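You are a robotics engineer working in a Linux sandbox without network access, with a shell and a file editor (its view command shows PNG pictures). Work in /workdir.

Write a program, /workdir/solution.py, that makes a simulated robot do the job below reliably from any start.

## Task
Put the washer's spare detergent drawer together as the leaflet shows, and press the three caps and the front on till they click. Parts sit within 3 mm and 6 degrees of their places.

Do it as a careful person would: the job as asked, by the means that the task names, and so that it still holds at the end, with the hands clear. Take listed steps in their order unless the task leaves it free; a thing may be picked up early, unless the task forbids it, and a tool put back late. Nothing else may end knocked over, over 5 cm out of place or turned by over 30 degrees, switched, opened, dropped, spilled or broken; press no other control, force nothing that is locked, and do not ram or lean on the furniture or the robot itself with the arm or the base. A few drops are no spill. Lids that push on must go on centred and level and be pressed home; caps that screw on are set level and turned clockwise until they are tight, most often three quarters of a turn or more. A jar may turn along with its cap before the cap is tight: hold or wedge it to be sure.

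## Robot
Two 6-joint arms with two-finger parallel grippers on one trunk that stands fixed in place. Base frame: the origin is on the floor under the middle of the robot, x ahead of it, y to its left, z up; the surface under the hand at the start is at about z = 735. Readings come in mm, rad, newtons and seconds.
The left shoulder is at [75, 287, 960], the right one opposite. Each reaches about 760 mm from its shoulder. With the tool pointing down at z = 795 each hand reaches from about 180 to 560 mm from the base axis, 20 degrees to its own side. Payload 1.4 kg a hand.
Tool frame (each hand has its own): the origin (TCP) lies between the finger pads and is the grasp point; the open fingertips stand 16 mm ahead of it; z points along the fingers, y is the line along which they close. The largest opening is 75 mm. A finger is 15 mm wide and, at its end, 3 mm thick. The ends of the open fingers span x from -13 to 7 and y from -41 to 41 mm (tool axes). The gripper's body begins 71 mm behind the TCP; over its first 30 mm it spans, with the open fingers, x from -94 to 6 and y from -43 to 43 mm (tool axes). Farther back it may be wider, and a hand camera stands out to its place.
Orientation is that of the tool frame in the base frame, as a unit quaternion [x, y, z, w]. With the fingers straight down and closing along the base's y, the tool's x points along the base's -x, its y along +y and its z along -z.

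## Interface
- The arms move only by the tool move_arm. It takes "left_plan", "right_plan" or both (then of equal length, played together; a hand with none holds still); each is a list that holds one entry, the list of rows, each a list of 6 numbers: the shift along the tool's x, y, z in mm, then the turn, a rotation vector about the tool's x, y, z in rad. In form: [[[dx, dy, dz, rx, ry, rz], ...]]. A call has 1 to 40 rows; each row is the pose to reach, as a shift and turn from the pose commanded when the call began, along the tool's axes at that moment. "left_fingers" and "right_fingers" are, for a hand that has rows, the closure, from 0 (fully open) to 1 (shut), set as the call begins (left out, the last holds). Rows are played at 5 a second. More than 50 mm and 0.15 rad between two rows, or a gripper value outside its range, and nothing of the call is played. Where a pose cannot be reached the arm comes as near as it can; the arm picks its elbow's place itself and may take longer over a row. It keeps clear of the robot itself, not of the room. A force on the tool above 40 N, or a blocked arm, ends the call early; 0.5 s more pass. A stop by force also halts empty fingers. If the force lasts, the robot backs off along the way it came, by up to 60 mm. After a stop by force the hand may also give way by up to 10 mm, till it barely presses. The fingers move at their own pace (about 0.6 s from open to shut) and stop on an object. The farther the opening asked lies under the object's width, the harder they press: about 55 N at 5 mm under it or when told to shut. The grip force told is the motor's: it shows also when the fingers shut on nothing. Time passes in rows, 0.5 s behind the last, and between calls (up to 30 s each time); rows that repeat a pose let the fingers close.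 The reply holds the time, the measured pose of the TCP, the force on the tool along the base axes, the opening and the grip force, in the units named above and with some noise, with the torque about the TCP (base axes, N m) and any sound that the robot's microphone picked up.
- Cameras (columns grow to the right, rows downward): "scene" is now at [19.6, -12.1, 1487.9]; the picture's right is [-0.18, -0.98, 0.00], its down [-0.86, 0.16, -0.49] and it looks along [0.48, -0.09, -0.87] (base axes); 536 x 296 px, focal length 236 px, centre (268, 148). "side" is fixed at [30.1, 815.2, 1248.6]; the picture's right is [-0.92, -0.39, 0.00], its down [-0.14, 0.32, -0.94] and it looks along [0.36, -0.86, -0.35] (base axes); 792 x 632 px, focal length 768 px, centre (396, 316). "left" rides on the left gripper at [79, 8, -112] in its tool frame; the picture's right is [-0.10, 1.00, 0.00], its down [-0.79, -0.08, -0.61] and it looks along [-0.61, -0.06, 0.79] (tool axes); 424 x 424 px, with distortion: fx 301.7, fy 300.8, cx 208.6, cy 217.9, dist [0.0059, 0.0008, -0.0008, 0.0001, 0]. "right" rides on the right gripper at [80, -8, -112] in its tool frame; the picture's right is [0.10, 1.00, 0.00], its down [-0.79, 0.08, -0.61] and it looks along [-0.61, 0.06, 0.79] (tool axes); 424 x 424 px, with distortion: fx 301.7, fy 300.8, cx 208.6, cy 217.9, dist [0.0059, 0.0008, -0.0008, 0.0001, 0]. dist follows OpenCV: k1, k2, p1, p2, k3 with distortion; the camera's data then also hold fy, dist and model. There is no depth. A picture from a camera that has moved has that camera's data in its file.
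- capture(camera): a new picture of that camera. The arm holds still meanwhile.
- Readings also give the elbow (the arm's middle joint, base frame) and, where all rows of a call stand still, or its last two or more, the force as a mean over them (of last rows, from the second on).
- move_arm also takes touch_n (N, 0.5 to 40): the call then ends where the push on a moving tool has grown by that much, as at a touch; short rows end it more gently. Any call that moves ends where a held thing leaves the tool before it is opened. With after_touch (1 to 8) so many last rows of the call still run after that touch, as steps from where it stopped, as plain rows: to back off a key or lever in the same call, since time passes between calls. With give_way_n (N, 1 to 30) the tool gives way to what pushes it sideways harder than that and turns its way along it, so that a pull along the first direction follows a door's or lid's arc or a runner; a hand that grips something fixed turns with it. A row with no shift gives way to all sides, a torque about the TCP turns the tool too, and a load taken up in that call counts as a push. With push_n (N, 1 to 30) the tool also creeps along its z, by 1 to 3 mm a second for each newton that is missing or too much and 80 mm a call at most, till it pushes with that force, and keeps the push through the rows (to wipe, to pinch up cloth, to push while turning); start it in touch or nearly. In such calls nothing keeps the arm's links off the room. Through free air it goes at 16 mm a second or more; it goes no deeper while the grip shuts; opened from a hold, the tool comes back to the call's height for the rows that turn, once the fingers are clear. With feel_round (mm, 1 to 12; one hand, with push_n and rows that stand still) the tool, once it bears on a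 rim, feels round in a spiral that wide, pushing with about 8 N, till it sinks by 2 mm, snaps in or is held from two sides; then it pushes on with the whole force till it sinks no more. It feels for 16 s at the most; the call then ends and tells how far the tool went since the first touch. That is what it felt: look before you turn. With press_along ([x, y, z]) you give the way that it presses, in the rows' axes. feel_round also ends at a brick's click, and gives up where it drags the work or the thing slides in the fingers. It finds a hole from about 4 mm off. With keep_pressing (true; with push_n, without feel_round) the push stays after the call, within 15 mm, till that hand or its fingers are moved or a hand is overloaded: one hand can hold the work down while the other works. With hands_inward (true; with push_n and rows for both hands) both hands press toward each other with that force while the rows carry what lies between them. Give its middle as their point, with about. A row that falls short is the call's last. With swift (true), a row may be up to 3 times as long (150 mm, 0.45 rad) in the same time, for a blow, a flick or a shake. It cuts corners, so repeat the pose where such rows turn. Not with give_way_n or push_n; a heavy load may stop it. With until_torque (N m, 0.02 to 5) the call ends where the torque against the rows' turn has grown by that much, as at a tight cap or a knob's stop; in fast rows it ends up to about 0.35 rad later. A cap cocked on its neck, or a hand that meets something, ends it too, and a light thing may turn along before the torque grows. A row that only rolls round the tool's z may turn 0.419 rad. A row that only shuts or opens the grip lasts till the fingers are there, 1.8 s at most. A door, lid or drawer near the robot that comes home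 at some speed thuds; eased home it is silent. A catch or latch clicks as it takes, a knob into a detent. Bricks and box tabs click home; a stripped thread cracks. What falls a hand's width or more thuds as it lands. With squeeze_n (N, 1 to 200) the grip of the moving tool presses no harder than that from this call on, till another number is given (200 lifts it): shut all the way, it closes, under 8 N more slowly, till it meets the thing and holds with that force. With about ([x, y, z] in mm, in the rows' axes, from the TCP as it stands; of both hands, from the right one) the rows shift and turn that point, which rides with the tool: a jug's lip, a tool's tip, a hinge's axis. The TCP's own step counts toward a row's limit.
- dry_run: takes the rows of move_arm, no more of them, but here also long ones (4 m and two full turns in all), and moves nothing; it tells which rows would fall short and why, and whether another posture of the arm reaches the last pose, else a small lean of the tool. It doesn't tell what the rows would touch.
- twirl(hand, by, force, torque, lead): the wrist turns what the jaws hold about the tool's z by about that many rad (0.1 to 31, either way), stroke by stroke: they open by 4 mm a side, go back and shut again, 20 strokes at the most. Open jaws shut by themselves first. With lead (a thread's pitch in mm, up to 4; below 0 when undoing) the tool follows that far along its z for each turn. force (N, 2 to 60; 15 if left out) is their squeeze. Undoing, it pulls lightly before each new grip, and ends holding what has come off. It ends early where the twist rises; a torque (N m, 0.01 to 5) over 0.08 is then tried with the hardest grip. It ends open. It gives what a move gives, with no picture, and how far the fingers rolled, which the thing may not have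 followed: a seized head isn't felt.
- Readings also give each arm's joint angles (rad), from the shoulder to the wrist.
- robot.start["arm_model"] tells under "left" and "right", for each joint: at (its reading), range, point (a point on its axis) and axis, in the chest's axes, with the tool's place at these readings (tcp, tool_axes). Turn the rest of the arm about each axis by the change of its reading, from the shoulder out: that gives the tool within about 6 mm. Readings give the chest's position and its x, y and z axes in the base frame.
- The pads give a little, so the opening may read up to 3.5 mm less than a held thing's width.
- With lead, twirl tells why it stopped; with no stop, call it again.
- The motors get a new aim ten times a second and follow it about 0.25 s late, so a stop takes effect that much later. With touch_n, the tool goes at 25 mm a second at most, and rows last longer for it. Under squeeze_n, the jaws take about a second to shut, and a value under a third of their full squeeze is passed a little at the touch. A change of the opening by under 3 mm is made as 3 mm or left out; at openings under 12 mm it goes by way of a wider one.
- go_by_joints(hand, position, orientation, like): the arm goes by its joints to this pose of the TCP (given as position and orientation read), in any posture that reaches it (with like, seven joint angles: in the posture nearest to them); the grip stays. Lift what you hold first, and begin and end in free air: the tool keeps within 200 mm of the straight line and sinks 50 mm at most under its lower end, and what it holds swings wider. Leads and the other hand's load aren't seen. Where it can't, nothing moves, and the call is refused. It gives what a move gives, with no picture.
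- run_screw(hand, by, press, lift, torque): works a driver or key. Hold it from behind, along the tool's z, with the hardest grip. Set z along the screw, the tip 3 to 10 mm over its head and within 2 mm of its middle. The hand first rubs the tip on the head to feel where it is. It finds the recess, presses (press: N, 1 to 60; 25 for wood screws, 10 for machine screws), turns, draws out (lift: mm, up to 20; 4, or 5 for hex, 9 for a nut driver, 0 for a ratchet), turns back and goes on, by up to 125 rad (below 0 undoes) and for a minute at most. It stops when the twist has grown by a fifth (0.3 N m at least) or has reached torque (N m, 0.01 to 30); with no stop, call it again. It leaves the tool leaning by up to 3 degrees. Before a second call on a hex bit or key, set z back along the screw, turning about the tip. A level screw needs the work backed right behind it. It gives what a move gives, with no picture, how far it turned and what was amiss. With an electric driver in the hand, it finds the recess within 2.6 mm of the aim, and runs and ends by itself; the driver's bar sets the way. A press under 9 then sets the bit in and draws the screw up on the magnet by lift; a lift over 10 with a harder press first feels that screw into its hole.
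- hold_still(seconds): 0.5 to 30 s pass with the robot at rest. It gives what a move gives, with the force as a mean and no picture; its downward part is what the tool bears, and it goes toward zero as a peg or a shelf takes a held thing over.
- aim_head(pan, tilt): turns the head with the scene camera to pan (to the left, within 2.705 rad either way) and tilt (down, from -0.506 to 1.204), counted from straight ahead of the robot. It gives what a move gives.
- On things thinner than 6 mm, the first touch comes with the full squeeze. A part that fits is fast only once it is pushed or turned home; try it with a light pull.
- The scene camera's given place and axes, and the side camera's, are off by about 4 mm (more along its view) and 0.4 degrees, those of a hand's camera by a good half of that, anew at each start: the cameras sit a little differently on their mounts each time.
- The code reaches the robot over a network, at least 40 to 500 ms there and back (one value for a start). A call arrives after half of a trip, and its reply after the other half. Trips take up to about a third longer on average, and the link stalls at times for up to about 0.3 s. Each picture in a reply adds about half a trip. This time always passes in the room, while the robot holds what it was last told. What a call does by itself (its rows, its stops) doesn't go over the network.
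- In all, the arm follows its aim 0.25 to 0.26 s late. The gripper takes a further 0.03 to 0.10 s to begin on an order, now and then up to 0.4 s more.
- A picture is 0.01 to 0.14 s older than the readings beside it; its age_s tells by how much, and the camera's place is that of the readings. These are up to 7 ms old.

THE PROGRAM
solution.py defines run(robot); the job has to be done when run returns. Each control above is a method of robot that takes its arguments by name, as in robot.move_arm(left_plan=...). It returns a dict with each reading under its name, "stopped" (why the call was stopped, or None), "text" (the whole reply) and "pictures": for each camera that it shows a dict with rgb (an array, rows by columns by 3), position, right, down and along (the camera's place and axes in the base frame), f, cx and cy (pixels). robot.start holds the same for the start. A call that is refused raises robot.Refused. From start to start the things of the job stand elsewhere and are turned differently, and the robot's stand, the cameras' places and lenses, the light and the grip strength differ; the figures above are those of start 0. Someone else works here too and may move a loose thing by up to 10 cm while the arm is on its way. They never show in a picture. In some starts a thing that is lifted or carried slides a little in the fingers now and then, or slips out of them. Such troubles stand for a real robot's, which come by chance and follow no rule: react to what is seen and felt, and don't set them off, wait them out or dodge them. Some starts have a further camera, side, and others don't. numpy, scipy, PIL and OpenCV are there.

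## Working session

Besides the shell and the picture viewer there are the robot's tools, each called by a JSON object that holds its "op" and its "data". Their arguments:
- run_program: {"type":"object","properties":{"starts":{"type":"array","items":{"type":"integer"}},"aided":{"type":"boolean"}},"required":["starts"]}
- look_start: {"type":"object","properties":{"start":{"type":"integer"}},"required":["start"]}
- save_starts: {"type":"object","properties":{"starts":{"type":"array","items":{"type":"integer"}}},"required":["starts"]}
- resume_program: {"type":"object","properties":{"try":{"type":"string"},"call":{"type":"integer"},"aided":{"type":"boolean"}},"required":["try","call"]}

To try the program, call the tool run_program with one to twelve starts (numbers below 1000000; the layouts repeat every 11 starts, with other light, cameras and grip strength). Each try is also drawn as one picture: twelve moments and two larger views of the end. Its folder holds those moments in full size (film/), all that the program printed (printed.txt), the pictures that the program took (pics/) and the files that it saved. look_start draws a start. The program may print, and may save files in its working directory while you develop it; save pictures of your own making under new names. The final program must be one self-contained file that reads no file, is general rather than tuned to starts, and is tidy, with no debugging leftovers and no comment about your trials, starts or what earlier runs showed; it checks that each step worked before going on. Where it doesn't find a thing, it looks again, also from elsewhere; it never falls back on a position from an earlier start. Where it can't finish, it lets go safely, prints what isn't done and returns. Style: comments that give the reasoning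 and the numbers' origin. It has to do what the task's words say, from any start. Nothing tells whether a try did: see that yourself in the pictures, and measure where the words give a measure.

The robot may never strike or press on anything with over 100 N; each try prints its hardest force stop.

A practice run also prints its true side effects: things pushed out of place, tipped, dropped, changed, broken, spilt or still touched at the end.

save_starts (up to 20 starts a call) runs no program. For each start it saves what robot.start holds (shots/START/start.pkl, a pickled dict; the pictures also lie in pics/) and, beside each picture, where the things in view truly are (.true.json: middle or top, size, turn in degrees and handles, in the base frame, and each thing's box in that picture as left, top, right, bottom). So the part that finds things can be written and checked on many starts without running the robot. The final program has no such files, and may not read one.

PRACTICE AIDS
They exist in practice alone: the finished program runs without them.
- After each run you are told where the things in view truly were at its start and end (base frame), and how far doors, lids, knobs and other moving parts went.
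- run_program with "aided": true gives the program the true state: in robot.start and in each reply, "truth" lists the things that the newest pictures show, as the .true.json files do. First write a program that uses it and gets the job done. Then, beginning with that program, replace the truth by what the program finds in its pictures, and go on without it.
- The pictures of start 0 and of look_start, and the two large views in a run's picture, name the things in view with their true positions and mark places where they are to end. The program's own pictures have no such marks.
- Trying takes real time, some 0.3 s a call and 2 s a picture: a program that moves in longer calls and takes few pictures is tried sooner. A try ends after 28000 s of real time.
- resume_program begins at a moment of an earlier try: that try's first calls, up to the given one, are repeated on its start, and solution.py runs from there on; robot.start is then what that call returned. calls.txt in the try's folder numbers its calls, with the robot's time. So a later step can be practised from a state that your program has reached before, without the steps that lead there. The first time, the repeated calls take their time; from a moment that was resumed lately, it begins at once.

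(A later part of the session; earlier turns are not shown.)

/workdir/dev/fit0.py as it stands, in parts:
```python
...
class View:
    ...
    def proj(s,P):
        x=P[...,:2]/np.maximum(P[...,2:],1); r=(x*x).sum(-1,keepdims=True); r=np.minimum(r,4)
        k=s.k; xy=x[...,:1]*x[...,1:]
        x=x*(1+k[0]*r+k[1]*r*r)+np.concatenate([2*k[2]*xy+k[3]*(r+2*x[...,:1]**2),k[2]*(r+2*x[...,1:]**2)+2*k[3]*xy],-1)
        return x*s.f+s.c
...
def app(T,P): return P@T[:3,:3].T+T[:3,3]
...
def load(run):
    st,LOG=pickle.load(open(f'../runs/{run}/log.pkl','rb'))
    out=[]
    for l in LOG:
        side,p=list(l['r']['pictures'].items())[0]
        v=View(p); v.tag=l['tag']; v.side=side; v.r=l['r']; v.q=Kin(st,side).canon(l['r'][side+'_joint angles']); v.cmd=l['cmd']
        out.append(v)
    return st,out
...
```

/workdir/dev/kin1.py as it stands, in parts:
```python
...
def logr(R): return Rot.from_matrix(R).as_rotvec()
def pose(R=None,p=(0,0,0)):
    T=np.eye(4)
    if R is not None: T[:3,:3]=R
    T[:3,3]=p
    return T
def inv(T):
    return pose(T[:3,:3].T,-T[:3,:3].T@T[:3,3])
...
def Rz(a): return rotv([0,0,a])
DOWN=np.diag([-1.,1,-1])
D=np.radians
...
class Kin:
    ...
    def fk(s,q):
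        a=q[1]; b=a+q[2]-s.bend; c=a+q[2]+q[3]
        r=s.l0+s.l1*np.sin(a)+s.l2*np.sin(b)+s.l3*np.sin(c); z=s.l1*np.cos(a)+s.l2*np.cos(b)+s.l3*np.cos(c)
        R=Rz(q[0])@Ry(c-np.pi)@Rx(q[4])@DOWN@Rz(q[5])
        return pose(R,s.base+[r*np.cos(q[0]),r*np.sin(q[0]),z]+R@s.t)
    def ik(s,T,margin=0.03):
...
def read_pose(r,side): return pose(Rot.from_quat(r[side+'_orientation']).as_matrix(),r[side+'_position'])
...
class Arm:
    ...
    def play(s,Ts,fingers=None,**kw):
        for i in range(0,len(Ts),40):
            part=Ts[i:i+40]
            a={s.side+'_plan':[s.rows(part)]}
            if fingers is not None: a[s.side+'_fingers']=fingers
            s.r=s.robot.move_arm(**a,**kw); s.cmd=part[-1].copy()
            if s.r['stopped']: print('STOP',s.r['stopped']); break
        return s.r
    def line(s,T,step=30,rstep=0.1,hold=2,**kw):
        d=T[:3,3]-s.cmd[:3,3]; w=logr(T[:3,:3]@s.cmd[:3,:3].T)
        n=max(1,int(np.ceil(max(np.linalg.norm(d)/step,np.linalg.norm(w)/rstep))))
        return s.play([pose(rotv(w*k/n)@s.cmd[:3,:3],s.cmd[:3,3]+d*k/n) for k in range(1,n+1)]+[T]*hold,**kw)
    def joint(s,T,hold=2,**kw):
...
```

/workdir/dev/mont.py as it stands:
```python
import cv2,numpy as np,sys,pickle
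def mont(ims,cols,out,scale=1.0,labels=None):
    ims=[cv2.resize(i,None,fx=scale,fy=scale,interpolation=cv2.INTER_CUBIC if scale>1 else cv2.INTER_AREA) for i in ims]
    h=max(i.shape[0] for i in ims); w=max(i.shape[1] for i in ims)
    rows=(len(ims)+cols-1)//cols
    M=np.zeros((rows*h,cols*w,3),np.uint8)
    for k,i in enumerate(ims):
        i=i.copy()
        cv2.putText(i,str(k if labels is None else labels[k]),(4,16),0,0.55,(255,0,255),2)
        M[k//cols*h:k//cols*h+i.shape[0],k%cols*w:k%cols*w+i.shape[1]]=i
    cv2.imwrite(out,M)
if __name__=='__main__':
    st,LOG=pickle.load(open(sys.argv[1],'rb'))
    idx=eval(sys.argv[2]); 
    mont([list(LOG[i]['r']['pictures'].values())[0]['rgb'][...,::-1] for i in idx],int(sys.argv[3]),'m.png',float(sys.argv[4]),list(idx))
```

View /workdir/m.png

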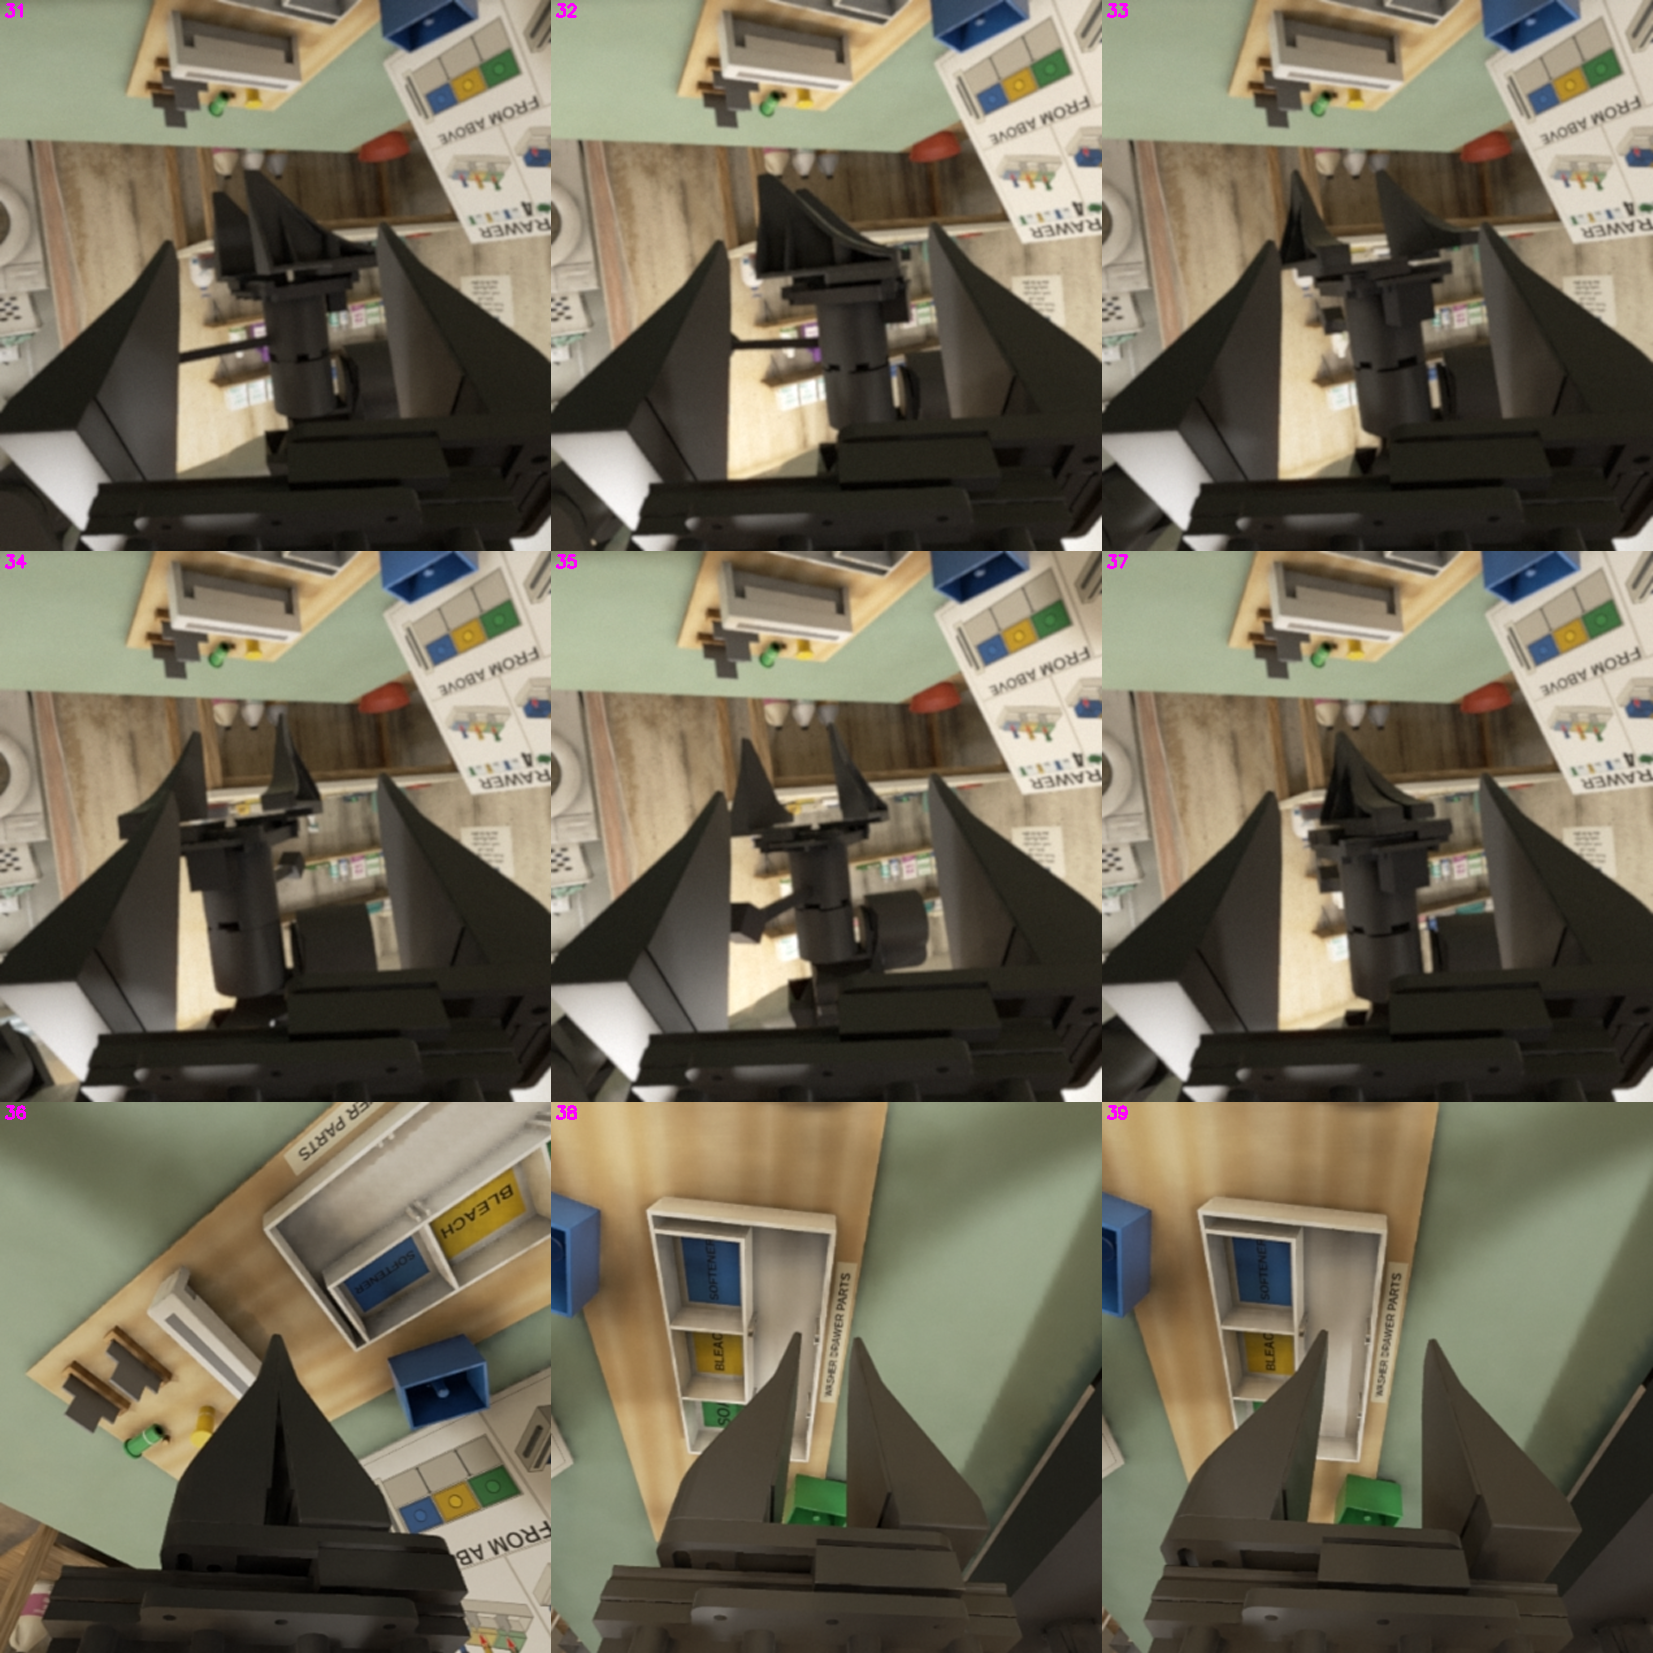

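```bash
cd /workdir; cat > dev/x3.py <<'E'
def run(robot):
    R=Arm(robot,'right'); k=R.kin
    rng=np.random.default_rng(0)
    T0=pose(Rz(D(30))@DOWN,[340,-50,850])
    R.joint(T0); q0=k.ik(T0)
    out={}
    s=np.array([1,-1,1,1,1,1.])
    def trial(name,f,N=8):
        E=[]
        for i in range(N):
            c=q0+D(rng.uniform(-0.3,0.3,6))
            R.play([k.fk(c+D(np.array(d))*np.ones(6)) for d in f])
            E.append(np.degrees(R.q-c))
        E=np.array(E); out[name]=E
        P=np.array([k.fk(q0+D(e))[:3,3]-T0[:3,3] for e in E])
        print('%-10s'%name,E.mean(0).round(2),E.std(0).round(3),P.mean(0).round(1),P.std(0).round(2))
    for A,n in[(3,1),(3,2),(3,4),(3,8),(3,16),(2.2,2)]:
        trial('ramp%g_%d'%(A,n),[s*A/2,s*A,s*A]+[s*A*(1-j/n) for j in range(1,n+1)]+[0,0])
    trial('exp',[s*1.5,s*3,s*3]+[s*3*0.6**j for j in range(1,8)]+[0,0])
    b=np.array([0.3,1.2,1.05,0.85,0.6,0.6])
    trial('dith',[s*b*a*(-1)**j for j,a in enumerate(np.linspace(2.5,0.6,12))]+[0,0])
    trial('dith2',[s*b*a*(-1)**j for j,a in enumerate(np.linspace(2.5,0.6,30))]+[0,0])
    trial('dith3',[s*b*a*(-1)**(j//2) for j,a in enumerate(np.linspace(2.,0.6,24))]+[0,0])
    trial('dith4',[s*b*a*(-1)**j for j,a in enumerate(np.linspace(3.5,1.0,16))]+[0,0])
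    print(R.r['text'])
    pickle.dump(out,open('rep.pkl','wb'))
E
cat dev/kin1.py dev/x3.py > solution.py
```

```text
(no output)
```

{"op": "run_program", "data": {"starts": [4,7,13], "aided": true}}

```text
start 4: the program crashed; ended at 287 s after 82 calls; force stops 0; side effects: none; picture: runs/006_start4/film.png
truly, at the start (base frame, mm): detergent drawer shell middle [456.0, -11.0, 762.0], turned -91.0 degrees; divider middle [415.0, -295.0, 772.0], turned -91.0 degrees; divider middle [414.0, -355.0, 772.0], turned -91.0 degrees; green insert middle [381.0, 210.0, 767.0], turned -14.0 degrees; yellow insert middle [454.0, 390.0, 763.0], turned -106.0 degrees; blue insert middle [600.0, -93.0, 767.0], turned 73.0 degrees; green siphon cap middle [486.0, -369.0, 755.0], turned 89.0 degrees; yellow siphon cap middle [505.0, -297.0, 765.0], turned -91.0 degrees; blue siphon cap middle [523.0, 283.0, 765.0], turned -91.0 degrees; drawer front middle [452.0, -221.0, 770.0], turned -91.0 degrees; small orange t-shirt middle [501.0, 568.0, 766.0], its own corners (two of the hem, then the upper outer ends) [[469.0, 557.0, 744.0], [495.0, 550.0, 736.0], [559.0, 482.0, 736.0], [474.0, 668.0, 737.0]], the middle of its top edge [545.0, 585.0, 737.0], 21% lying open; small folded t-shirt middle [308.0, 827.0, 766.0], turned -89.0 degrees; small folded t-shirt middle [307.0, 830.0, 745.0], turned -91.0 degrees
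truly, at the end (base frame, mm): detergent drawer shell middle [456.0, -11.0, 762.0], turned -91.0 degrees; divider middle [415.0, -295.0, 772.0], turned -91.0 degrees; divider middle [414.0, -355.0, 772.0], turned -91.0 degrees; green insert middle [381.0, 210.0, 767.0], turned -14.0 degrees; yellow insert middle [454.0, 390.0, 763.0], turned -106.0 degrees; blue insert middle [600.0, -93.0, 767.0], turned 73.0 degrees; blue siphon cap middle [523.0, 283.0, 765.0], turned -91.0 degrees; drawer front middle [452.0, -221.0, 770.0], turned -91.0 degrees; washer drawer parts board middle [486.0, -21.0, 745.0], turned -91.0 degrees; small orange t-shirt middle [501.0, 568.0, 766.0], its own corners (two of the hem, then the upper outer ends) [[469.0, 557.0, 744.0], [495.0, 550.0, 736.0], [559.0, 482.0, 736.0], [474.0, 668.0, 737.0]], the middle of its top edge [545.0, 585.0, 737.0], 21% lying open; detergent drawer leaflet middle [776.0, -26.0, 868.0], turned -90.0 degrees; small folded t-shirt middle [308.0, 827.0, 766.0], turned -89.0 degrees; small folded t-shirt middle [307.0, 830.0, 745.0], turned -91.0 degrees
ramp3_1    [ 0.2  -1.2   1.33  0.37  0.74  0.5 ] [0.178 0.152 0.477 0.182 0.112 0.142] [-7.5 -1.5  3.3] [1.9  1.2  1.12]
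ramp3_2    [ 0.27 -1.05  0.79  0.77  0.77  0.55] [0.156 0.132 0.259 0.189 0.059 0.156] [-7.2 -0.3  4.5] [0.68 1.24 0.55]
ramp3_4    [ 0.36 -1.2   1.01  0.59  0.72  0.47] [0.114 0.126 0.205 0.114 0.081 0.126] [-7.5 -0.2  4.5] [0.97 0.63 0.51]
ramp3_8    [ 0.35 -1.11  0.96  0.62  0.79  0.46] [0.095 0.089 0.159 0.151 0.085 0.178] [-7.7 -0.1  4.2] [0.42 0.47 0.35]
ramp3_16   [ 0.33 -1.18  0.98  0.56  0.8   0.48] [0.051 0.068 0.083 0.149 0.074 0.134] [-7.4  0.   4.5] [0.6  0.56 0.48]
ramp2.2_2  [ 0.25 -0.82  0.81  0.62  0.79  0.49] [0.112 0.097 0.128 0.193 0.065 0.117] [-7.  -0.3  2.9] [0.87 0.44 0.81]
exp        [ 0.33 -0.9   0.72  0.73  0.93  0.46] [0.084 0.11  0.182 0.132 0.065 0.11 ] [-7.5  0.4  3.8] [0.85 0.9  0.65]
dith       [ 0.1  -0.09  0.12  0.11  0.28 -0.04] [0.098 0.191 0.236 0.067 0.147 0.079] [-1.7  0.5  0.3] [0.83 1.41 1.53]
dith2      [0.04 0.02 0.11 0.08 0.15 0.04] [0.142 0.123 0.235 0.092 0.111 0.08 ] [-1.2 -0.1 -0.4] [1.58 0.89 1.42]
dith3      [ 0.05  0.18 -0.09  0.11  0.04  0.06] [0.049 0.108 0.176 0.062 0.057 0.071] [-0.5  0.2 -0.7] [0.71 0.84 0.87]
Traceback (most recent call last):
  File "solution.py", line 111, in run
    trial('dith4',[s*b*a*(-1)**j for j,a in enumerate(np.linspace(3.5,1.0,16))]+[0,0])
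    ~~~~~^^^^^^^^^^^^^^^^^^^^^^^^^^^^^^^^^^^^^^^^^^^^^^^^^^^^^^^^^^^^^^^^^^^^^^^^^^^^^
  File "solution.py", line 99, in trial
    R.play([k.fk(c+D(np.array(d))*np.ones(6)) for d in f])
    ~~~~~~^^^^^^^^^^^^^^^^^^^^^^^^^^^^^^^^^^^^^^^^^^^^^^^^
  File "solution.py", line 67, in play
    s.r=s.robot.move_arm(**a,**kw); s.cmd=part[-1].copy()
        ~~~~~~~~~~~~~~~~^^^^^^^^^^
Refused: row 2 steps farther than a row can; nothing moved

start 7: the program crashed; ended at 289 s after 82 calls; force stops 0; side effects: none; picture: runs/006_start7/film.png
truly, at the start (base frame, mm): detergent drawer shell middle [504.0, 154.0, 762.0], turned -9.0 degrees; divider middle [498.0, -124.0, 772.0], turned -87.0 degrees; divider middle [501.0, -184.0, 772.0], turned -87.0 degrees; green insert middle [636.0, 313.0, 767.0], turned 71.0 degrees; yellow insert middle [461.0, 503.0, 767.0], turned -175.0 degrees; blue insert middle [641.0, 469.0, 767.0], turned 92.0 degrees; green siphon cap middle [590.0, -288.0, 745.0], turned -85.0 degrees; yellow siphon cap middle [588.0, -120.0, 765.0], turned -87.0 degrees; blue siphon cap middle [553.0, 379.0, 755.0], turned 132.0 degrees; drawer front middle [530.0, -47.0, 770.0], turned -87.0 degrees; washer drawer parts board middle [550.0, 154.0, 745.0], turned -87.0 degrees
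truly, at the end (base frame, mm): detergent drawer shell middle [504.0, 154.0, 762.0], turned -9.0 degrees; divider middle [498.0, -124.0, 772.0], turned -87.0 degrees; divider middle [501.0, -184.0, 772.0], turned -87.0 degrees; green insert middle [636.0, 313.0, 767.0], turned 71.0 degrees; yellow insert middle [461.0, 503.0, 767.0], turned -175.0 degrees; blue insert middle [641.0, 469.0, 767.0], turned 92.0 degrees; green siphon cap middle [590.0, -288.0, 745.0], turned -85.0 degrees; yellow siphon cap middle [588.0, -120.0, 765.0], turned -87.0 degrees; blue siphon cap middle [553.0, 379.0, 755.0], turned 132.0 degrees; drawer front middle [530.0, -47.0, 770.0], turned -87.0 degrees; washer drawer parts board middle [550.0, 154.0, 745.0], turned -87.0 degrees
ramp3_1    [ 0.15 -1.13  0.71  0.5   0.78  0.57] [0.12  0.146 0.159 0.052 0.138 0.161] [-5.3  0.2  5. ] [0.81 0.59 1.03]
ramp3_2    [ 0.15 -1.06  0.62  0.55  0.79  0.5 ] [0.059 0.119 0.173 0.2   0.049 0.142] [-5.2  0.4  5. ] [0.33 0.19 0.54]
ramp3_4    [ 0.34 -1.11  0.51  0.58  0.76  0.54] [0.069 0.09  0.162 0.12  0.08  0.087] [-5.6  1.6  5.7] [0.73 0.53 0.41]
ramp3_8    [ 0.33 -1.14  0.69  0.62  0.83  0.44] [0.05  0.119 0.174 0.144 0.057 0.135] [-6.5  0.9  5.3] [0.53 0.45 0.52]
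ramp3_16   [ 0.32 -1.12  0.64  0.48  0.77  0.51] [0.068 0.075 0.149 0.157 0.144 0.112] [-5.7  1.3  5.2] [1.07 1.06 0.41]
ramp2.2_2  [ 0.24 -1.04  0.73  0.5   0.7   0.5 ] [0.09  0.146 0.126 0.104 0.155 0.184] [-5.8  0.3  4.4] [0.58 0.42 0.88]
exp        [ 0.37 -1.    0.61  0.62  0.75  0.6 ] [0.053 0.081 0.067 0.117 0.066 0.123] [-6.4  1.1  4.7] [0.42 0.36 0.45]
dith       [ 0.1  -0.44  0.29  0.1   0.24  0.15] [0.09  0.172 0.054 0.057 0.142 0.105] [-1.9  0.3  1.8] [0.49 0.74 1.14]
dith2      [-0.06 -0.03 -0.07  0.12  0.12  0.01] [0.093 0.181 0.136 0.053 0.124 0.104] [-0.  -0.   0.5] [0.64 0.63 0.94]
dith3      [ 0.01  0.29 -0.08  0.06 -0.03  0.01] [0.056 0.079 0.159 0.103 0.038 0.055] [-0.3 -0.3 -1.5] [0.44 0.5  0.74]
Traceback (most recent call last):
  File "solution.py", line 111, in run
    trial('dith4',[s*b*a*(-1)**j for j,a in enumerate(np.linspace(3.5,1.0,16))]+[0,0])
    ~~~~~^^^^^^^^^^^^^^^^^^^^^^^^^^^^^^^^^^^^^^^^^^^^^^^^^^^^^^^^^^^^^^^^^^^^^^^^^^^^^
  File "solution.py", line 99, in trial
    R.play([k.fk(c+D(np.array(d))*np.ones(6)) for d in f])
    ~~~~~~^^^^^^^^^^^^^^^^^^^^^^^^^^^^^^^^^^^^^^^^^^^^^^^^
  File "solution.py", line 67, in play
    s.r=s.robot.move_arm(**a,**kw); s.cmd=part[-1].copy()
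        ~~~~~~~~~~~~~~~~^^^^^^^^^^
Refused: row 2 steps farther than a row can; nothing moved

start 13: the program crashed; ended at 300 s after 82 calls; force stops 0; side effects: none; picture: runs/006_start13/film.png
truly, at the start (base frame, mm): detergent drawer shell middle [442.0, 236.0, 762.0], turned -12.0 degrees; divider middle [477.0, -36.0, 772.0], turned -90.0 degrees; divider middle [477.0, -96.0, 772.0], turned -90.0 degrees; green insert middle [485.0, 441.0, 767.0], turned 19.0 degrees; yellow insert middle [433.0, 593.0, 767.0], turned -122.0 degrees; blue insert middle [667.0, 374.0, 765.0], turned -19.0 degrees; green siphon cap middle [552.0, -201.0, 745.0], turned -65.0 degrees; yellow siphon cap middle [567.0, -35.0, 765.0], turned -90.0 degrees; blue siphon cap middle [568.0, 545.0, 765.0], turned -90.0 degrees; drawer front middle [514.0, 39.0, 761.0], turned -128.0 degrees; washer drawer parts board middle [540.0, 240.0, 745.0], turned -90.0 degrees
truly, at the end (base frame, mm): detergent drawer shell middle [442.0, 236.0, 762.0], turned -12.0 degrees; divider middle [477.0, -36.0, 772.0], turned -90.0 degrees; divider middle [477.0, -96.0, 772.0], turned -90.0 degrees; green insert middle [485.0, 441.0, 767.0], turned 19.0 degrees; yellow insert middle [433.0, 593.0, 767.0], turned -122.0 degrees; blue insert middle [667.0, 374.0, 765.0], turned -19.0 degrees; green siphon cap middle [552.0, -201.0, 745.0], turned -65.0 degrees; yellow siphon cap middle [567.0, -35.0, 765.0], turned -90.0 degrees; blue siphon cap middle [568.0, 545.0, 765.0], turned -90.0 degrees; drawer front middle [514.0, 39.0, 761.0], turned -128.0 degrees; washer drawer parts board middle [540.0, 240.0, 745.0], turned -90.0 degrees
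ramp3_1    [ 0.05 -1.01  0.69  0.65  0.66  0.59] [0.177 0.212 0.504 0.279 0.118 0.221] [-5.3 -0.9  4.5] [1.55 1.3  0.88]
ramp3_2    [ 0.18 -1.07  0.74  0.58  0.68  0.72] [0.103 0.201 0.191 0.255 0.127 0.105] [-5.8 -0.1  4.6] [0.75 0.79 0.76]
ramp3_4    [ 0.35 -0.86  0.75  0.5   0.57  0.74] [0.055 0.154 0.238 0.137 0.065 0.092] [-6.4  0.4  3.2] [0.84 0.58 0.51]
ramp3_8    [ 0.33 -0.99  0.79  0.55  0.71  0.54] [0.088 0.149 0.201 0.151 0.163 0.126] [-6.6  0.3  4. ] [0.43 0.63 0.34]
ramp3_16   [ 0.33 -1.03  0.84  0.52  0.66  0.58] [0.043 0.132 0.175 0.197 0.081 0.091] [-6.6  0.2  4. ] [0.37 0.37 0.45]
ramp2.2_2  [ 0.16 -0.81  0.76  0.64  0.67  0.65] [0.118 0.169 0.159 0.158 0.138 0.165] [-6.3 -0.8  3. ] [0.95 0.54 1.15]
exp        [ 0.27 -0.94  0.69  0.68  0.74  0.56] [0.039 0.069 0.072 0.09  0.063 0.103] [-6.5  0.1  4.1] [0.44 0.33 0.3 ]
dith       [ 0.05 -0.01 -0.    0.12  0.2   0.2 ] [0.092 0.155 0.27  0.109 0.168 0.102] [-1.1  0.5  0.2] [0.74 1.38 1.31]
dith2      [-0.04  0.01 -0.09  0.11  0.13  0.06] [0.071 0.178 0.206 0.067 0.108 0.095] [-0.1  0.1  0.3] [1.19 0.6  1.42]
dith3      [ 0.01  0.38  0.05  0.07  0.02 -0.02] [0.07  0.164 0.124 0.062 0.038 0.057] [-1.1 -0.8 -2.5] [0.93 0.46 1.1 ]
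Traceback (most recent call last):
  File "solution.py", line 111, in run
    trial('dith4',[s*b*a*(-1)**j for j,a in enumerate(np.linspace(3.5,1.0,16))]+[0,0])
    ~~~~~^^^^^^^^^^^^^^^^^^^^^^^^^^^^^^^^^^^^^^^^^^^^^^^^^^^^^^^^^^^^^^^^^^^^^^^^^^^^^
  File "solution.py", line 99, in trial
    R.play([k.fk(c+D(np.array(d))*np.ones(6)) for d in f])
    ~~~~~~^^^^^^^^^^^^^^^^^^^^^^^^^^^^^^^^^^^^^^^^^^^^^^^^
  File "solution.py", line 67, in play
    s.r=s.robot.move_arm(**a,**kw); s.cmd=part[-1].copy()
        ~~~~~~~~~~~~~~~~^^^^^^^^^^
Refused: row 2 steps farther than a row can; nothing moved
```

```bash
cd /workdir; cat > dev/x4.py <<'E'
def run(robot):
    R=Arm(robot,'right'); k=R.kin
    LOG=[]
    def log(tag):
        r=R.r; LOG.append((tag,k.ik(R.cmd,-1),R.q,r['right_wrist_force'],r['right_moment'],r.get('right_mean force')))
        print(tag,R.cmd[:3,3].round(1),r['right_position'],np.degrees(R.q-k.ik(R.cmd,-1)).round(2),r['right_wrist_force'],r['right_moment'],r['stopped'])
    b=np.array([0.3,1.2,1.05,0.85,0.6,0.6])*np.array([1,-1,1,1,1,1.])
    def dith():
        c=k.ik(R.cmd,-1)
        R.play([k.fk(c+D(b*a*(-1)**(j//2))) for j,a in enumerate(np.linspace(2.,0.6,24))]+[R.cmd]*2)
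    for roll in(0,90):
        T0=pose(Rz(D(40))@DOWN@Rz(D(roll)),[320,-80,800])
        R.joint(T0,fingers=1.0)
        for z in[770,760,750,740,730,720,710,700,690,680,700,720,740,760]:
            T=T0.copy(); T[2,3]=z; R.line(T,step=5); log('z')
            if R.r['stopped']: print(R.r['text']); break
            if abs(R.r['right_wrist_force'][2])>30: break
        R.line(T0)
    def probe(tag):
        Tr=R.T.copy(); print(tag,R.r['text'][:700]); print('  read at stop',Tr[:3,3],np.degrees(logr(Tr[:3,:3]@T0[:3,:3].T)))
        R.cmd=Tr.copy(); U=Tr.copy(); U[2,3]+=50; R.line(U); dith()
        print('  cmd-read at stop',R.T[:3,3]-U[:3,3],np.degrees(logr(R.T[:3,:3]@U[:3,:3].T)))
        R.r=robot.go_by_joints(hand='right',position=list(T0[:3,3]),orientation=list(Rot.from_matrix(T0[:3,:3]).as_quat())); R.cmd=T0.copy()
        print('  go',R.T[:3,3]-T0[:3,3],R.r['clock']); dith(); print('  go+dith',R.T[:3,3]-T0[:3,3],np.degrees(logr(R.T[:3,:3]@T0[:3,:3].T)))
    T0=pose(Rz(D(40))@DOWN,[320,-80,800]); R.joint(T0)
    T=T0.copy(); T[2,3]=710
    R.line(T,step=4,touch_n=3); probe('touch3')
    R.line(T,step=4,touch_n=8); probe('touch8')
    T[2,3]=755; R.line(T); R.play([T]*25,push_n=20); probe('push20')
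    print(robot.dry_run(right_plan=[[[0,0,900,0,0,0]]])['text'])
    pickle.dump(LOG,open('log.pkl','wb'))
    # move the shell by its middle wall
    S=pose(Rz(D(-91)),[456,-11,744])
    G=S@pose(Rz(D(180))@DOWN,[-10,0.5,36])
    print(k.ik(G))
    U=G.copy(); U[2,3]+=70
    R.joint(U,fingers=0.6); dith(); R.line(G,step=8); R.play([G]*6,fingers=1.0); print(R.r['text'])
    R.line(U,step=10); robot.capture(camera='right'); print(R.r['text'])
    U2=pose(Rz(D(35)))@pose(U[:3,:3]); U2[:3,3]=[270,-20,U[2,3]]
    R.joint(U2); print(robot.capture(camera='scene')['truth'])
    U2[2,3]=765; R.line(U2,step=8); R.play([U2]*4,fingers=0.6); U2[2,3]=860; R.line(U2)
E
cat dev/kin1.py dev/x4.py > solution.py
```

```text
(no output)
```

{"op": "run_program", "data": {"starts": [4], "aided": true}}

```text
start 4: the program ran to its end; ended at 120 s after 49 calls; force stops 0; side effects: none; picture: runs/007_start4/film.png
truly, at the start (base frame, mm): detergent drawer shell middle [456.0, -11.0, 762.0], turned -91.0 degrees; divider middle [415.0, -295.0, 772.0], turned -91.0 degrees; divider middle [414.0, -355.0, 772.0], turned -91.0 degrees; green insert middle [381.0, 210.0, 767.0], turned -14.0 degrees; yellow insert middle [454.0, 390.0, 763.0], turned -106.0 degrees; blue insert middle [600.0, -93.0, 767.0], turned 73.0 degrees; green siphon cap middle [486.0, -369.0, 755.0], turned 89.0 degrees; yellow siphon cap middle [505.0, -297.0, 765.0], turned -91.0 degrees; blue siphon cap middle [523.0, 283.0, 765.0], turned -91.0 degrees; drawer front middle [452.0, -221.0, 770.0], turned -91.0 degrees; small orange t-shirt middle [501.0, 568.0, 766.0], its own corners (two of the hem, then the upper outer ends) [[469.0, 557.0, 744.0], [495.0, 550.0, 736.0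], [559.0, 482.0, 736.0], [474.0, 668.0, 737.0]], the middle of its top edge [545.0, 585.0, 737.0], 21% lying open; small folded t-shirt middle [308.0, 827.0, 766.0], turned -89.0 degrees; small folded t-shirt middle [307.0, 830.0, 745.0], turned -91.0 degrees
truly, at the end (base frame, mm): detergent drawer shell middle [529.0, 12.0, 762.0], turned -97.0 degrees; divider middle [415.0, -295.0, 772.0], turned -91.0 degrees; divider middle [414.0, -355.0, 772.0], turned -91.0 degrees; green insert middle [381.0, 210.0, 767.0], turned -14.0 degrees; yellow insert middle [454.0, 390.0, 763.0], turned -106.0 degrees; blue insert middle [615.0, -96.0, 765.0], turned 84.0 degrees; blue siphon cap middle [523.0, 283.0, 765.0], turned -91.0 degrees; drawer front middle [452.0, -221.0, 770.0], turned -91.0 degrees; washer drawer parts board middle [486.0, -21.0, 745.0], turned -91.0 degrees; small orange t-shirt middle [501.0, 568.0, 766.0], its own corners (two of the hem, then the upper outer ends) [[469.0, 557.0, 744.0], [495.0, 550.0, 736.0], [559.0, 482.0, 736.0], [474.0, 668.0, 737.0]], the middle of its top edge [545.0, 585.0, 737.0], 21% lying open; small folded t-shirt middle [308.0, 827.0, 766.0], turned -89.0 degrees; small folded t-shirt middle [307.0, 830.0, 745.0], turned -91.0 degrees
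t_force: [-1.3, -2.0, 0.5]
right_moment: [0.04, -0.01, -0.02]
right_width: 0.0
right_gripper_force: 43.2
right_joint angles: [0.709, 1.3, 0.0, 0.284, 1.536, 1.566, -0.836]
right_elbow: [268.0, -121.1, 1029.8]
right hand out of reach, approached as far as the arm can: row 7 (row 7: joint 4 at its end (1 is at the shoulder); short by 11.0 mm and 0.0 rad)
right joints allow a turn about the tool's z of: [0.0, -1.222]
chest position: [0.1, -0.2, 960.0]
chest axes: [[1.0, 0.0, 0.0], [0.0, 1.0, 0.0], [0.0, 0.0, 1.0]]
head pan, tilt: [0.009, 1.016]
[{'name': 'detergent drawer shell', 'centre': [529.0, 12.0, 762.0], 'size': [240.0, 125.0, 36.0], 'yaw': -97.0, 'tilt': 0, 'foot_top_z': [744.0, 780.0]}, {'name': 'divider', 'centre': [415.0, -295.0, 772.0], 'size': [3.0, 57.0, 56.0], 'yaw': -91.0, 'tilt': 0, 'foot_top_z': [744.0, 800.0]}, {'name': 'divider', 'centre': [414.0, -355.0, 772.0], 'size': [3.0, 57.0, 56.0], 'yaw': -91.0, 'tilt': 0, 'foot_top_z': [744.0, 800.0]}, {'name': 'green insert', 'centre': [381.0, 210.0, 767.0], 'size': [70.0, 56.0, 46.0], 'yaw': -14.0, 'tilt': 0, 'foot_top_z': [744.0, 790.0]}, {'name': 'yellow insert', 'centre': [454.0, 390.0, 763.0], 'size': [70.0, 56.0, 46.0], 'yaw': -106.0, 'tilt': 8, 'foot_top_z': [735.0, 791.0]}, {'name': 'blue insert', 'centre': [615.0, -96.0, 765.0], 'size': [70.0, 56.0, 46.0], 'yaw': 84.0, 'tilt': 14, 'foot_top_z': [735.0, 794.0]}, {'name': 'blue siphon cap', 'centre': [523.0, 283.0, 765.0], 'size': [24.0, 24.0, 42.0], 'yaw': -91.0, 'tilt': 0, 'foot_top_z': [744.0, 786.0]}, {'name': 'drawer front', 'centre': [452.0, -221.0, 770.0], 'size': [34.0, 144.0, 53.0], 'yaw': -91.0, 'tilt': 0, 'foot_top_z': [744.0, 797.0]}, {'name': 'washer drawer parts board', 'centre': [486.0, -21.0, 745.0], 'size': [760.0, 235.0, 21.0], 'yaw': -91.0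, 'tilt': 0, 'foot_top_z': [735.0, 756.0]}, {'name': 'small orange t-shirt', 'centre': [501.0, 568.0, 766.0], 'corners': [[572.0, 464.0, 737.0], [594.0, 617.0, 736.0], [403.0, 644.0, 753.0], [413.0, 547.0, 809.0]], 'top_z': 836.0, 'own_corners': [[469.0, 557.0, 744.0], [495.0, 550.0, 736.0], [559.0, 482.0, 736.0], [474.0, 668.0, 737.0]], 'lies_open': 0.21, 'neck': [545.0, 585.0, 737.0]}, {'name': 'small folded t-shirt', 'centre': [308.0, 827.0, 766.0], 'size': [189.0, 229.0, 21.0], 'yaw': -89.0, 'tilt': 0, 'foot_top_z': [756.0, 777.0]}, {'name': 'small folded t-shirt', 'centre': [307.0, 830.0, 745.0], 'size': [189.0, 229.0, 21.0], 'yaw': -91.0, 'tilt': 0, 'foot_top_z': [733.0, 757.0]}]
```

```bash
cd /workdir; grep -v -e elbow -e chest -e 'head pan' -e '^left' -e 'joint angles' runs/007_start4/printed.txt | cut -c1-330 | head -120
```

```text
z [320. -80. 770.] [323.2, -74.9, 779.9] [ 0.01 -1.32 -0.75  0.82  0.68 -0.38] [0.7, 0.4, 1.4] [0.04, 0.02, 0.05] None
z [320. -80. 760.] [323.5, -75.7, 768.7] [-0.1  -1.19 -0.56  0.63  0.68 -0.38] [0.2, -0.1, 1.6] [-0.01, 0.08, 0.02] None
z [320. -80. 750.] [323.2, -75.1, 757.6] [ 0.01 -1.05 -0.52  0.51  0.68 -0.32] [-0.1, 0.5, 0.8] [0.01, 0.09, 0.0] None
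z [320. -80. 740.] [323.1, -75.1, 751.1] [ 0.01 -1.54 -0.68  1.21  0.68 -0.32] [0.8, -1.0, 10.0] [0.0, 0.03, 0.02] None
z [320. -80. 730.] [323.1, -75.1, 750.6] [ 0.01 -2.93 -0.81  2.73  0.68 -0.32] [-0.7, -0.3, 9.8] [-0.03, 0.08, 0.01] None
z [320. -80. 720.] [323.0, -74.7, 750.3] [ 0.07 -4.37 -0.86  4.33  0.68 -0.32] [-2.6, -2.3, 16.6] [-0.02, 0.02, 0.03] None
z [320. -80. 710.] [323.3, -74.9, 749.8] [ 0.01 -5.67 -1.27  6.39  0.68 -0.32] [-1.6, -1.6, 22.6] [-0.03, 0.1, 0.03] None
z [320. -80. 700.] [323.4, -75.0, 749.1] [ 0.01 -6.73 -2.06  8.7   0.68 -0.32] [-2.4, -1.4, 28.4] [-0.07, 0.0, 0.0] None
z [320. -80. 690.] [322.0, -76.0, 746.0] [ 0.01 -7.48 -2.25 10.61  0.68 -0.32] [-3.0, -2.9, 31.8] [0.08, -0.1, 0.05] None
z [320. -80. 770.] [321.5, -75.1, 778.3] [ 0.3  -0.96 -0.74  1.03  0.5  -0.48] [-0.2, -0.3, 1.9] [-0.02, 0.05, 0.04] None
z [320. -80. 760.] [321.8, -74.4, 769.0] [ 0.3  -1.02 -0.85  1.09  0.5  -0.25] [0.3, 0.4, 2.9] [0.0, 0.02, 0.02] None
z [320. -80. 750.] [322.5, -74.6, 758.7] [ 0.3  -1.02 -0.87  1.11  0.5  -0.25] [1.2, -0.1, 2.5] [-0.01, 0.11, 0.01] None
z [320. -80. 740.] [321.8, -75.0, 750.4] [ 0.3  -1.36 -0.86  1.67  0.5  -0.25] [-0.4, 0.5, 7.1] [-0.07, 0.01, -0.01] None
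z [320. -80. 730.] [321.7, -75.0, 749.9] [ 0.25 -2.89 -1.    3.4   0.68 -0.25] [-2.0, -1.9, 11.9] [-0.15, -0.02, 0.02] None
z [320. -80. 720.] [320.5, -74.1, 749.4] [ 0.13 -4.53 -1.04  5.08  1.31 -0.25] [-3.6, -4.6, 19.4] [-0.21, -0.06, -0.01] None
z [320. -80. 710.] [320.6, -74.1, 748.9] [-0.27 -5.92 -1.35  7.17  2.22 -0.65] [-4.7, -5.2, 26.7] [-0.21, -0.14, -0.02] None
z [320. -80. 700.] [319.3, -75.0, 745.3] [-0.56 -6.77 -1.67  9.27  2.8  -1.  ] [-3.7, -7.4, 32.7] [-0.32, -0.19, -0.04] None
STOP stopped in row 17 (right hand): the force on the tool changed by as much as was asked; the commanded pose now lies on the row's line, as far along as the tool got
touch3 clock: 43.7
right_position: [322.8, -76.0, 752.0]
right_orientation: [-0.337, 0.941, 0.008, 0.005]
right_wrist_force: [-1.0, 0.5, 3.2]
right_moment: [-0.01, 0.0, 0.02]
right_width: 0.0
right_gripper_force: 42.8
right joints allow a turn about the tool's z of: [2.094, -2.094]
  read at stop [322.8 -76.  752. ] [ 1.058 -0.225 -0.592]
  cmd-read at stop [-1.5 -0.6 -2.5] [-0.147  0.068  0.108]
  go [ 1.   3.  -0.5] 51.7
  go+dith [-1.4 -1.6 -2. ] [-0.225  0.284 -0.014]
STOP stopped in row 18 (right hand): the force on the tool changed by as much as was asked; the commanded pose now lies on the row's line, as far along as the tool got
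touch8 clock: 61.6
right_position: [324.2, -76.2, 751.9]
right_orientation: [-0.342, 0.94, 0.003, 0.008]
right_wrist_force: [0.4, 0.5, 3.2]
right_moment: [-0.04, 0.01, -0.02]
right_width: 0.0
right_gripper_force: 43.1
right joints allow a turn about the tool's z of: [2.094, -2.094]
  read at stop [324.2 -76.2 751.9] [ 0.636 -0.744 -0.014]
  cmd-read at stop [-2.3 -2.  -3.1] [-0.412  0.459  0.147]
  go [ 1.4  1.3 -1.2] 69.6
  go+dith [-2.1 -2.3 -2.5] [-0.451  0.568 -0.122]
push20 clock: 82.4
right_position: [323.8, -76.3, 749.8]
right_orientation: [-0.341, 0.94, 0.001, 0.003]
right_wrist_force: [-2.9, -2.0, 20.1]
right_mean force: [-1.93, -1.61, 16.95]
right_moment: [-0.05, 0.05, -0.04]
right_width: 0.0
right_gripper_force: 43.4
right j
  read at stop [323.8 -76.3 749.8] [ 0.225 -0.284 -0.122]
  cmd-read at stop [ -4.7  -5.6 -40. ] [-0.45   0.568  0.108]
  go [ -1.6  -1.4 -10.7] 90.4
  go+dith [-0.6 -0.9 -0.4] [-0.186  0.176 -0.014]
right hand would fall short: row 1 (row 1: joint 2 at its end (1 is at the shoulder); short by 481.0 mm and 0.0 rad; no clear posture reaches the last pose from here)
[ 0.712  1.283  0.586  1.272  0.    -0.841]
unreachable
clock: 108.9
right_position: [457.8, -0.1, 788.2]
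right_orientation: [-0.697, 0.717, 0.002, 0.006]
right_wrist_force: [-6.5, -5.3, 0.7]
right_mean force: [-6.91, -5.51, 0.78]
right_moment: [0.0, -0.07, -0.05]
right_width: 0.0
right_gripper_force: 43.4
right joints allow a turn about the tool's z of: [0.175, -1.222]
clock: 111.1
right_position: [457.0, -1.7, 846.1]
right_orientation: [-0.698, 0.716, 0.002, 0.011]
right_wrist_force: [-1.3, -2.0, 0.5]
right_moment: [0.04, -0.01, -0.02]
right_width: 0.0
right_gripper_force: 43.2
right hand out of reach, approached as far as the arm can: row 7 (row 7: joint 4 at its end (1 is at the shoulder); short by 11.0 mm and 0.0 rad)
right joints allow a turn about the tool's z of: [0.0, -1.222]
[{'name': 'detergent drawer shell', 'centre': [529.0, 12.0, 762.0], 'size': [240.0, 125.0, 36.0], 'yaw': -97.0, 'tilt': 0, 'foot_top_z': [744.0, 780.0]}, {'name': 'divider', 'centre': [415.0, -295.0, 772.0], 'size': [3.0, 57.0, 56.0], 'yaw': -91.0, 'tilt': 0, 'foot_top_z': [744.0, 800.0]}, {'name': 'divider', 'centre': [414.0, -
```

View /workdir/runs/007_start4/film.png

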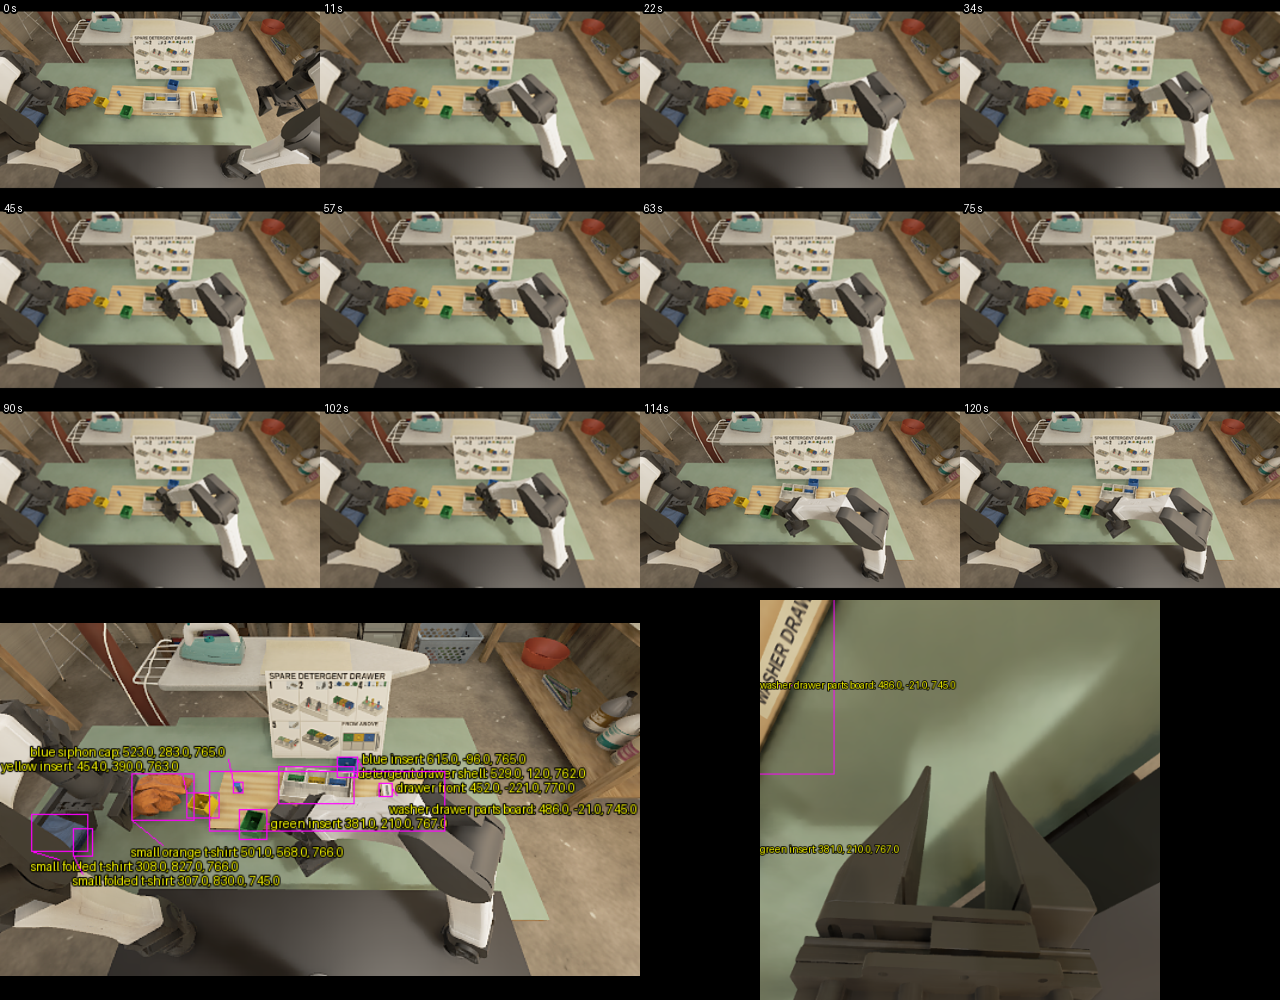

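```bash
cd /workdir; ls -la --time-style=full-iso runs/006_start*/printed.txt runs/006_start*/film.png | cut -c30-; cd dev; cat > t.py <<'E'
from fit0 import *
from mont import mont
st,LOG=pickle.load(open('../runs/005_start4/log.pkl','rb'))
ims=[]
for i,y0,ax in[(32,39,'xz'),(31,39,'xz'),(33,0,'yz'),(35,0,'yz')]:
    r=LOG[i]['r']; v=View(r['pictures']['left']); T=read_pose(r,'right'); C=inv(v.T)@T
    # align by the two finger tips
    tips=v.proj(app(C,np.array([[0,39,16],[0,-39,16.]])))
    print(i,tips,inv(C)[:3,3])
    sc=4; im=cv2.resize((255*(v.rgb[...,::-1]/255.)**0.55).astype(np.uint8),None,fx=sc,fy=sc,interpolation=cv2.INTER_CUBIC)
    y0=y0*np.sign(inv(C)[1,3])
    for a in range(-100,101,20):
        for z in range(-160,21,20):
            P=np.array([a,y0,z] if ax=='xz' else [0,a,z],float)
            p=(v.proj(app(C,P))+.5)*sc
            cv2.circle(im,tuple(p.astype(int)),3,(0,0,255) if a==0 or z==0 else (0,255,0),-1)
    for p in tips: cv2.circle(im,tuple(((p+.5)*sc).astype(int)),4,(255,0,255),-1)
    ims.append(im[110*sc:330*sc,120*sc:310*sc])
mont(ims,2,'../m.png')
E
python3 t.py
```

```text
576 1970-01-01 00:00:00.000000000 +0000 runs/006_start13/film.png
217 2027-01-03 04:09:01.064076543 +0000 runs/006_start13/printed.txt
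491 1970-01-01 00:00:00.000000000 +0000 runs/006_start4/film.png
211 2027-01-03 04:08:58.863804709 +0000 runs/006_start4/printed.txt
302 1970-01-01 00:00:00.000000000 +0000 runs/006_start7/film.png
217 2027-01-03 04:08:59.243854061 +0000 runs/006_start7/printed.txt
32 [[159.066 136.206]
 [187.048 148.738]] [-126.149  312.95   -54.727]
31 [[187.724 134.013]
 [162.745 149.883]] [122.534 313.417 -55.661]
33 [[143.165 134.151]
 [208.54  136.107]] [-309.224  137.199  -64.119]
35 [[210.098 136.95 ]
 [144.906 145.977]] [306.523 134.433 -56.229]
```

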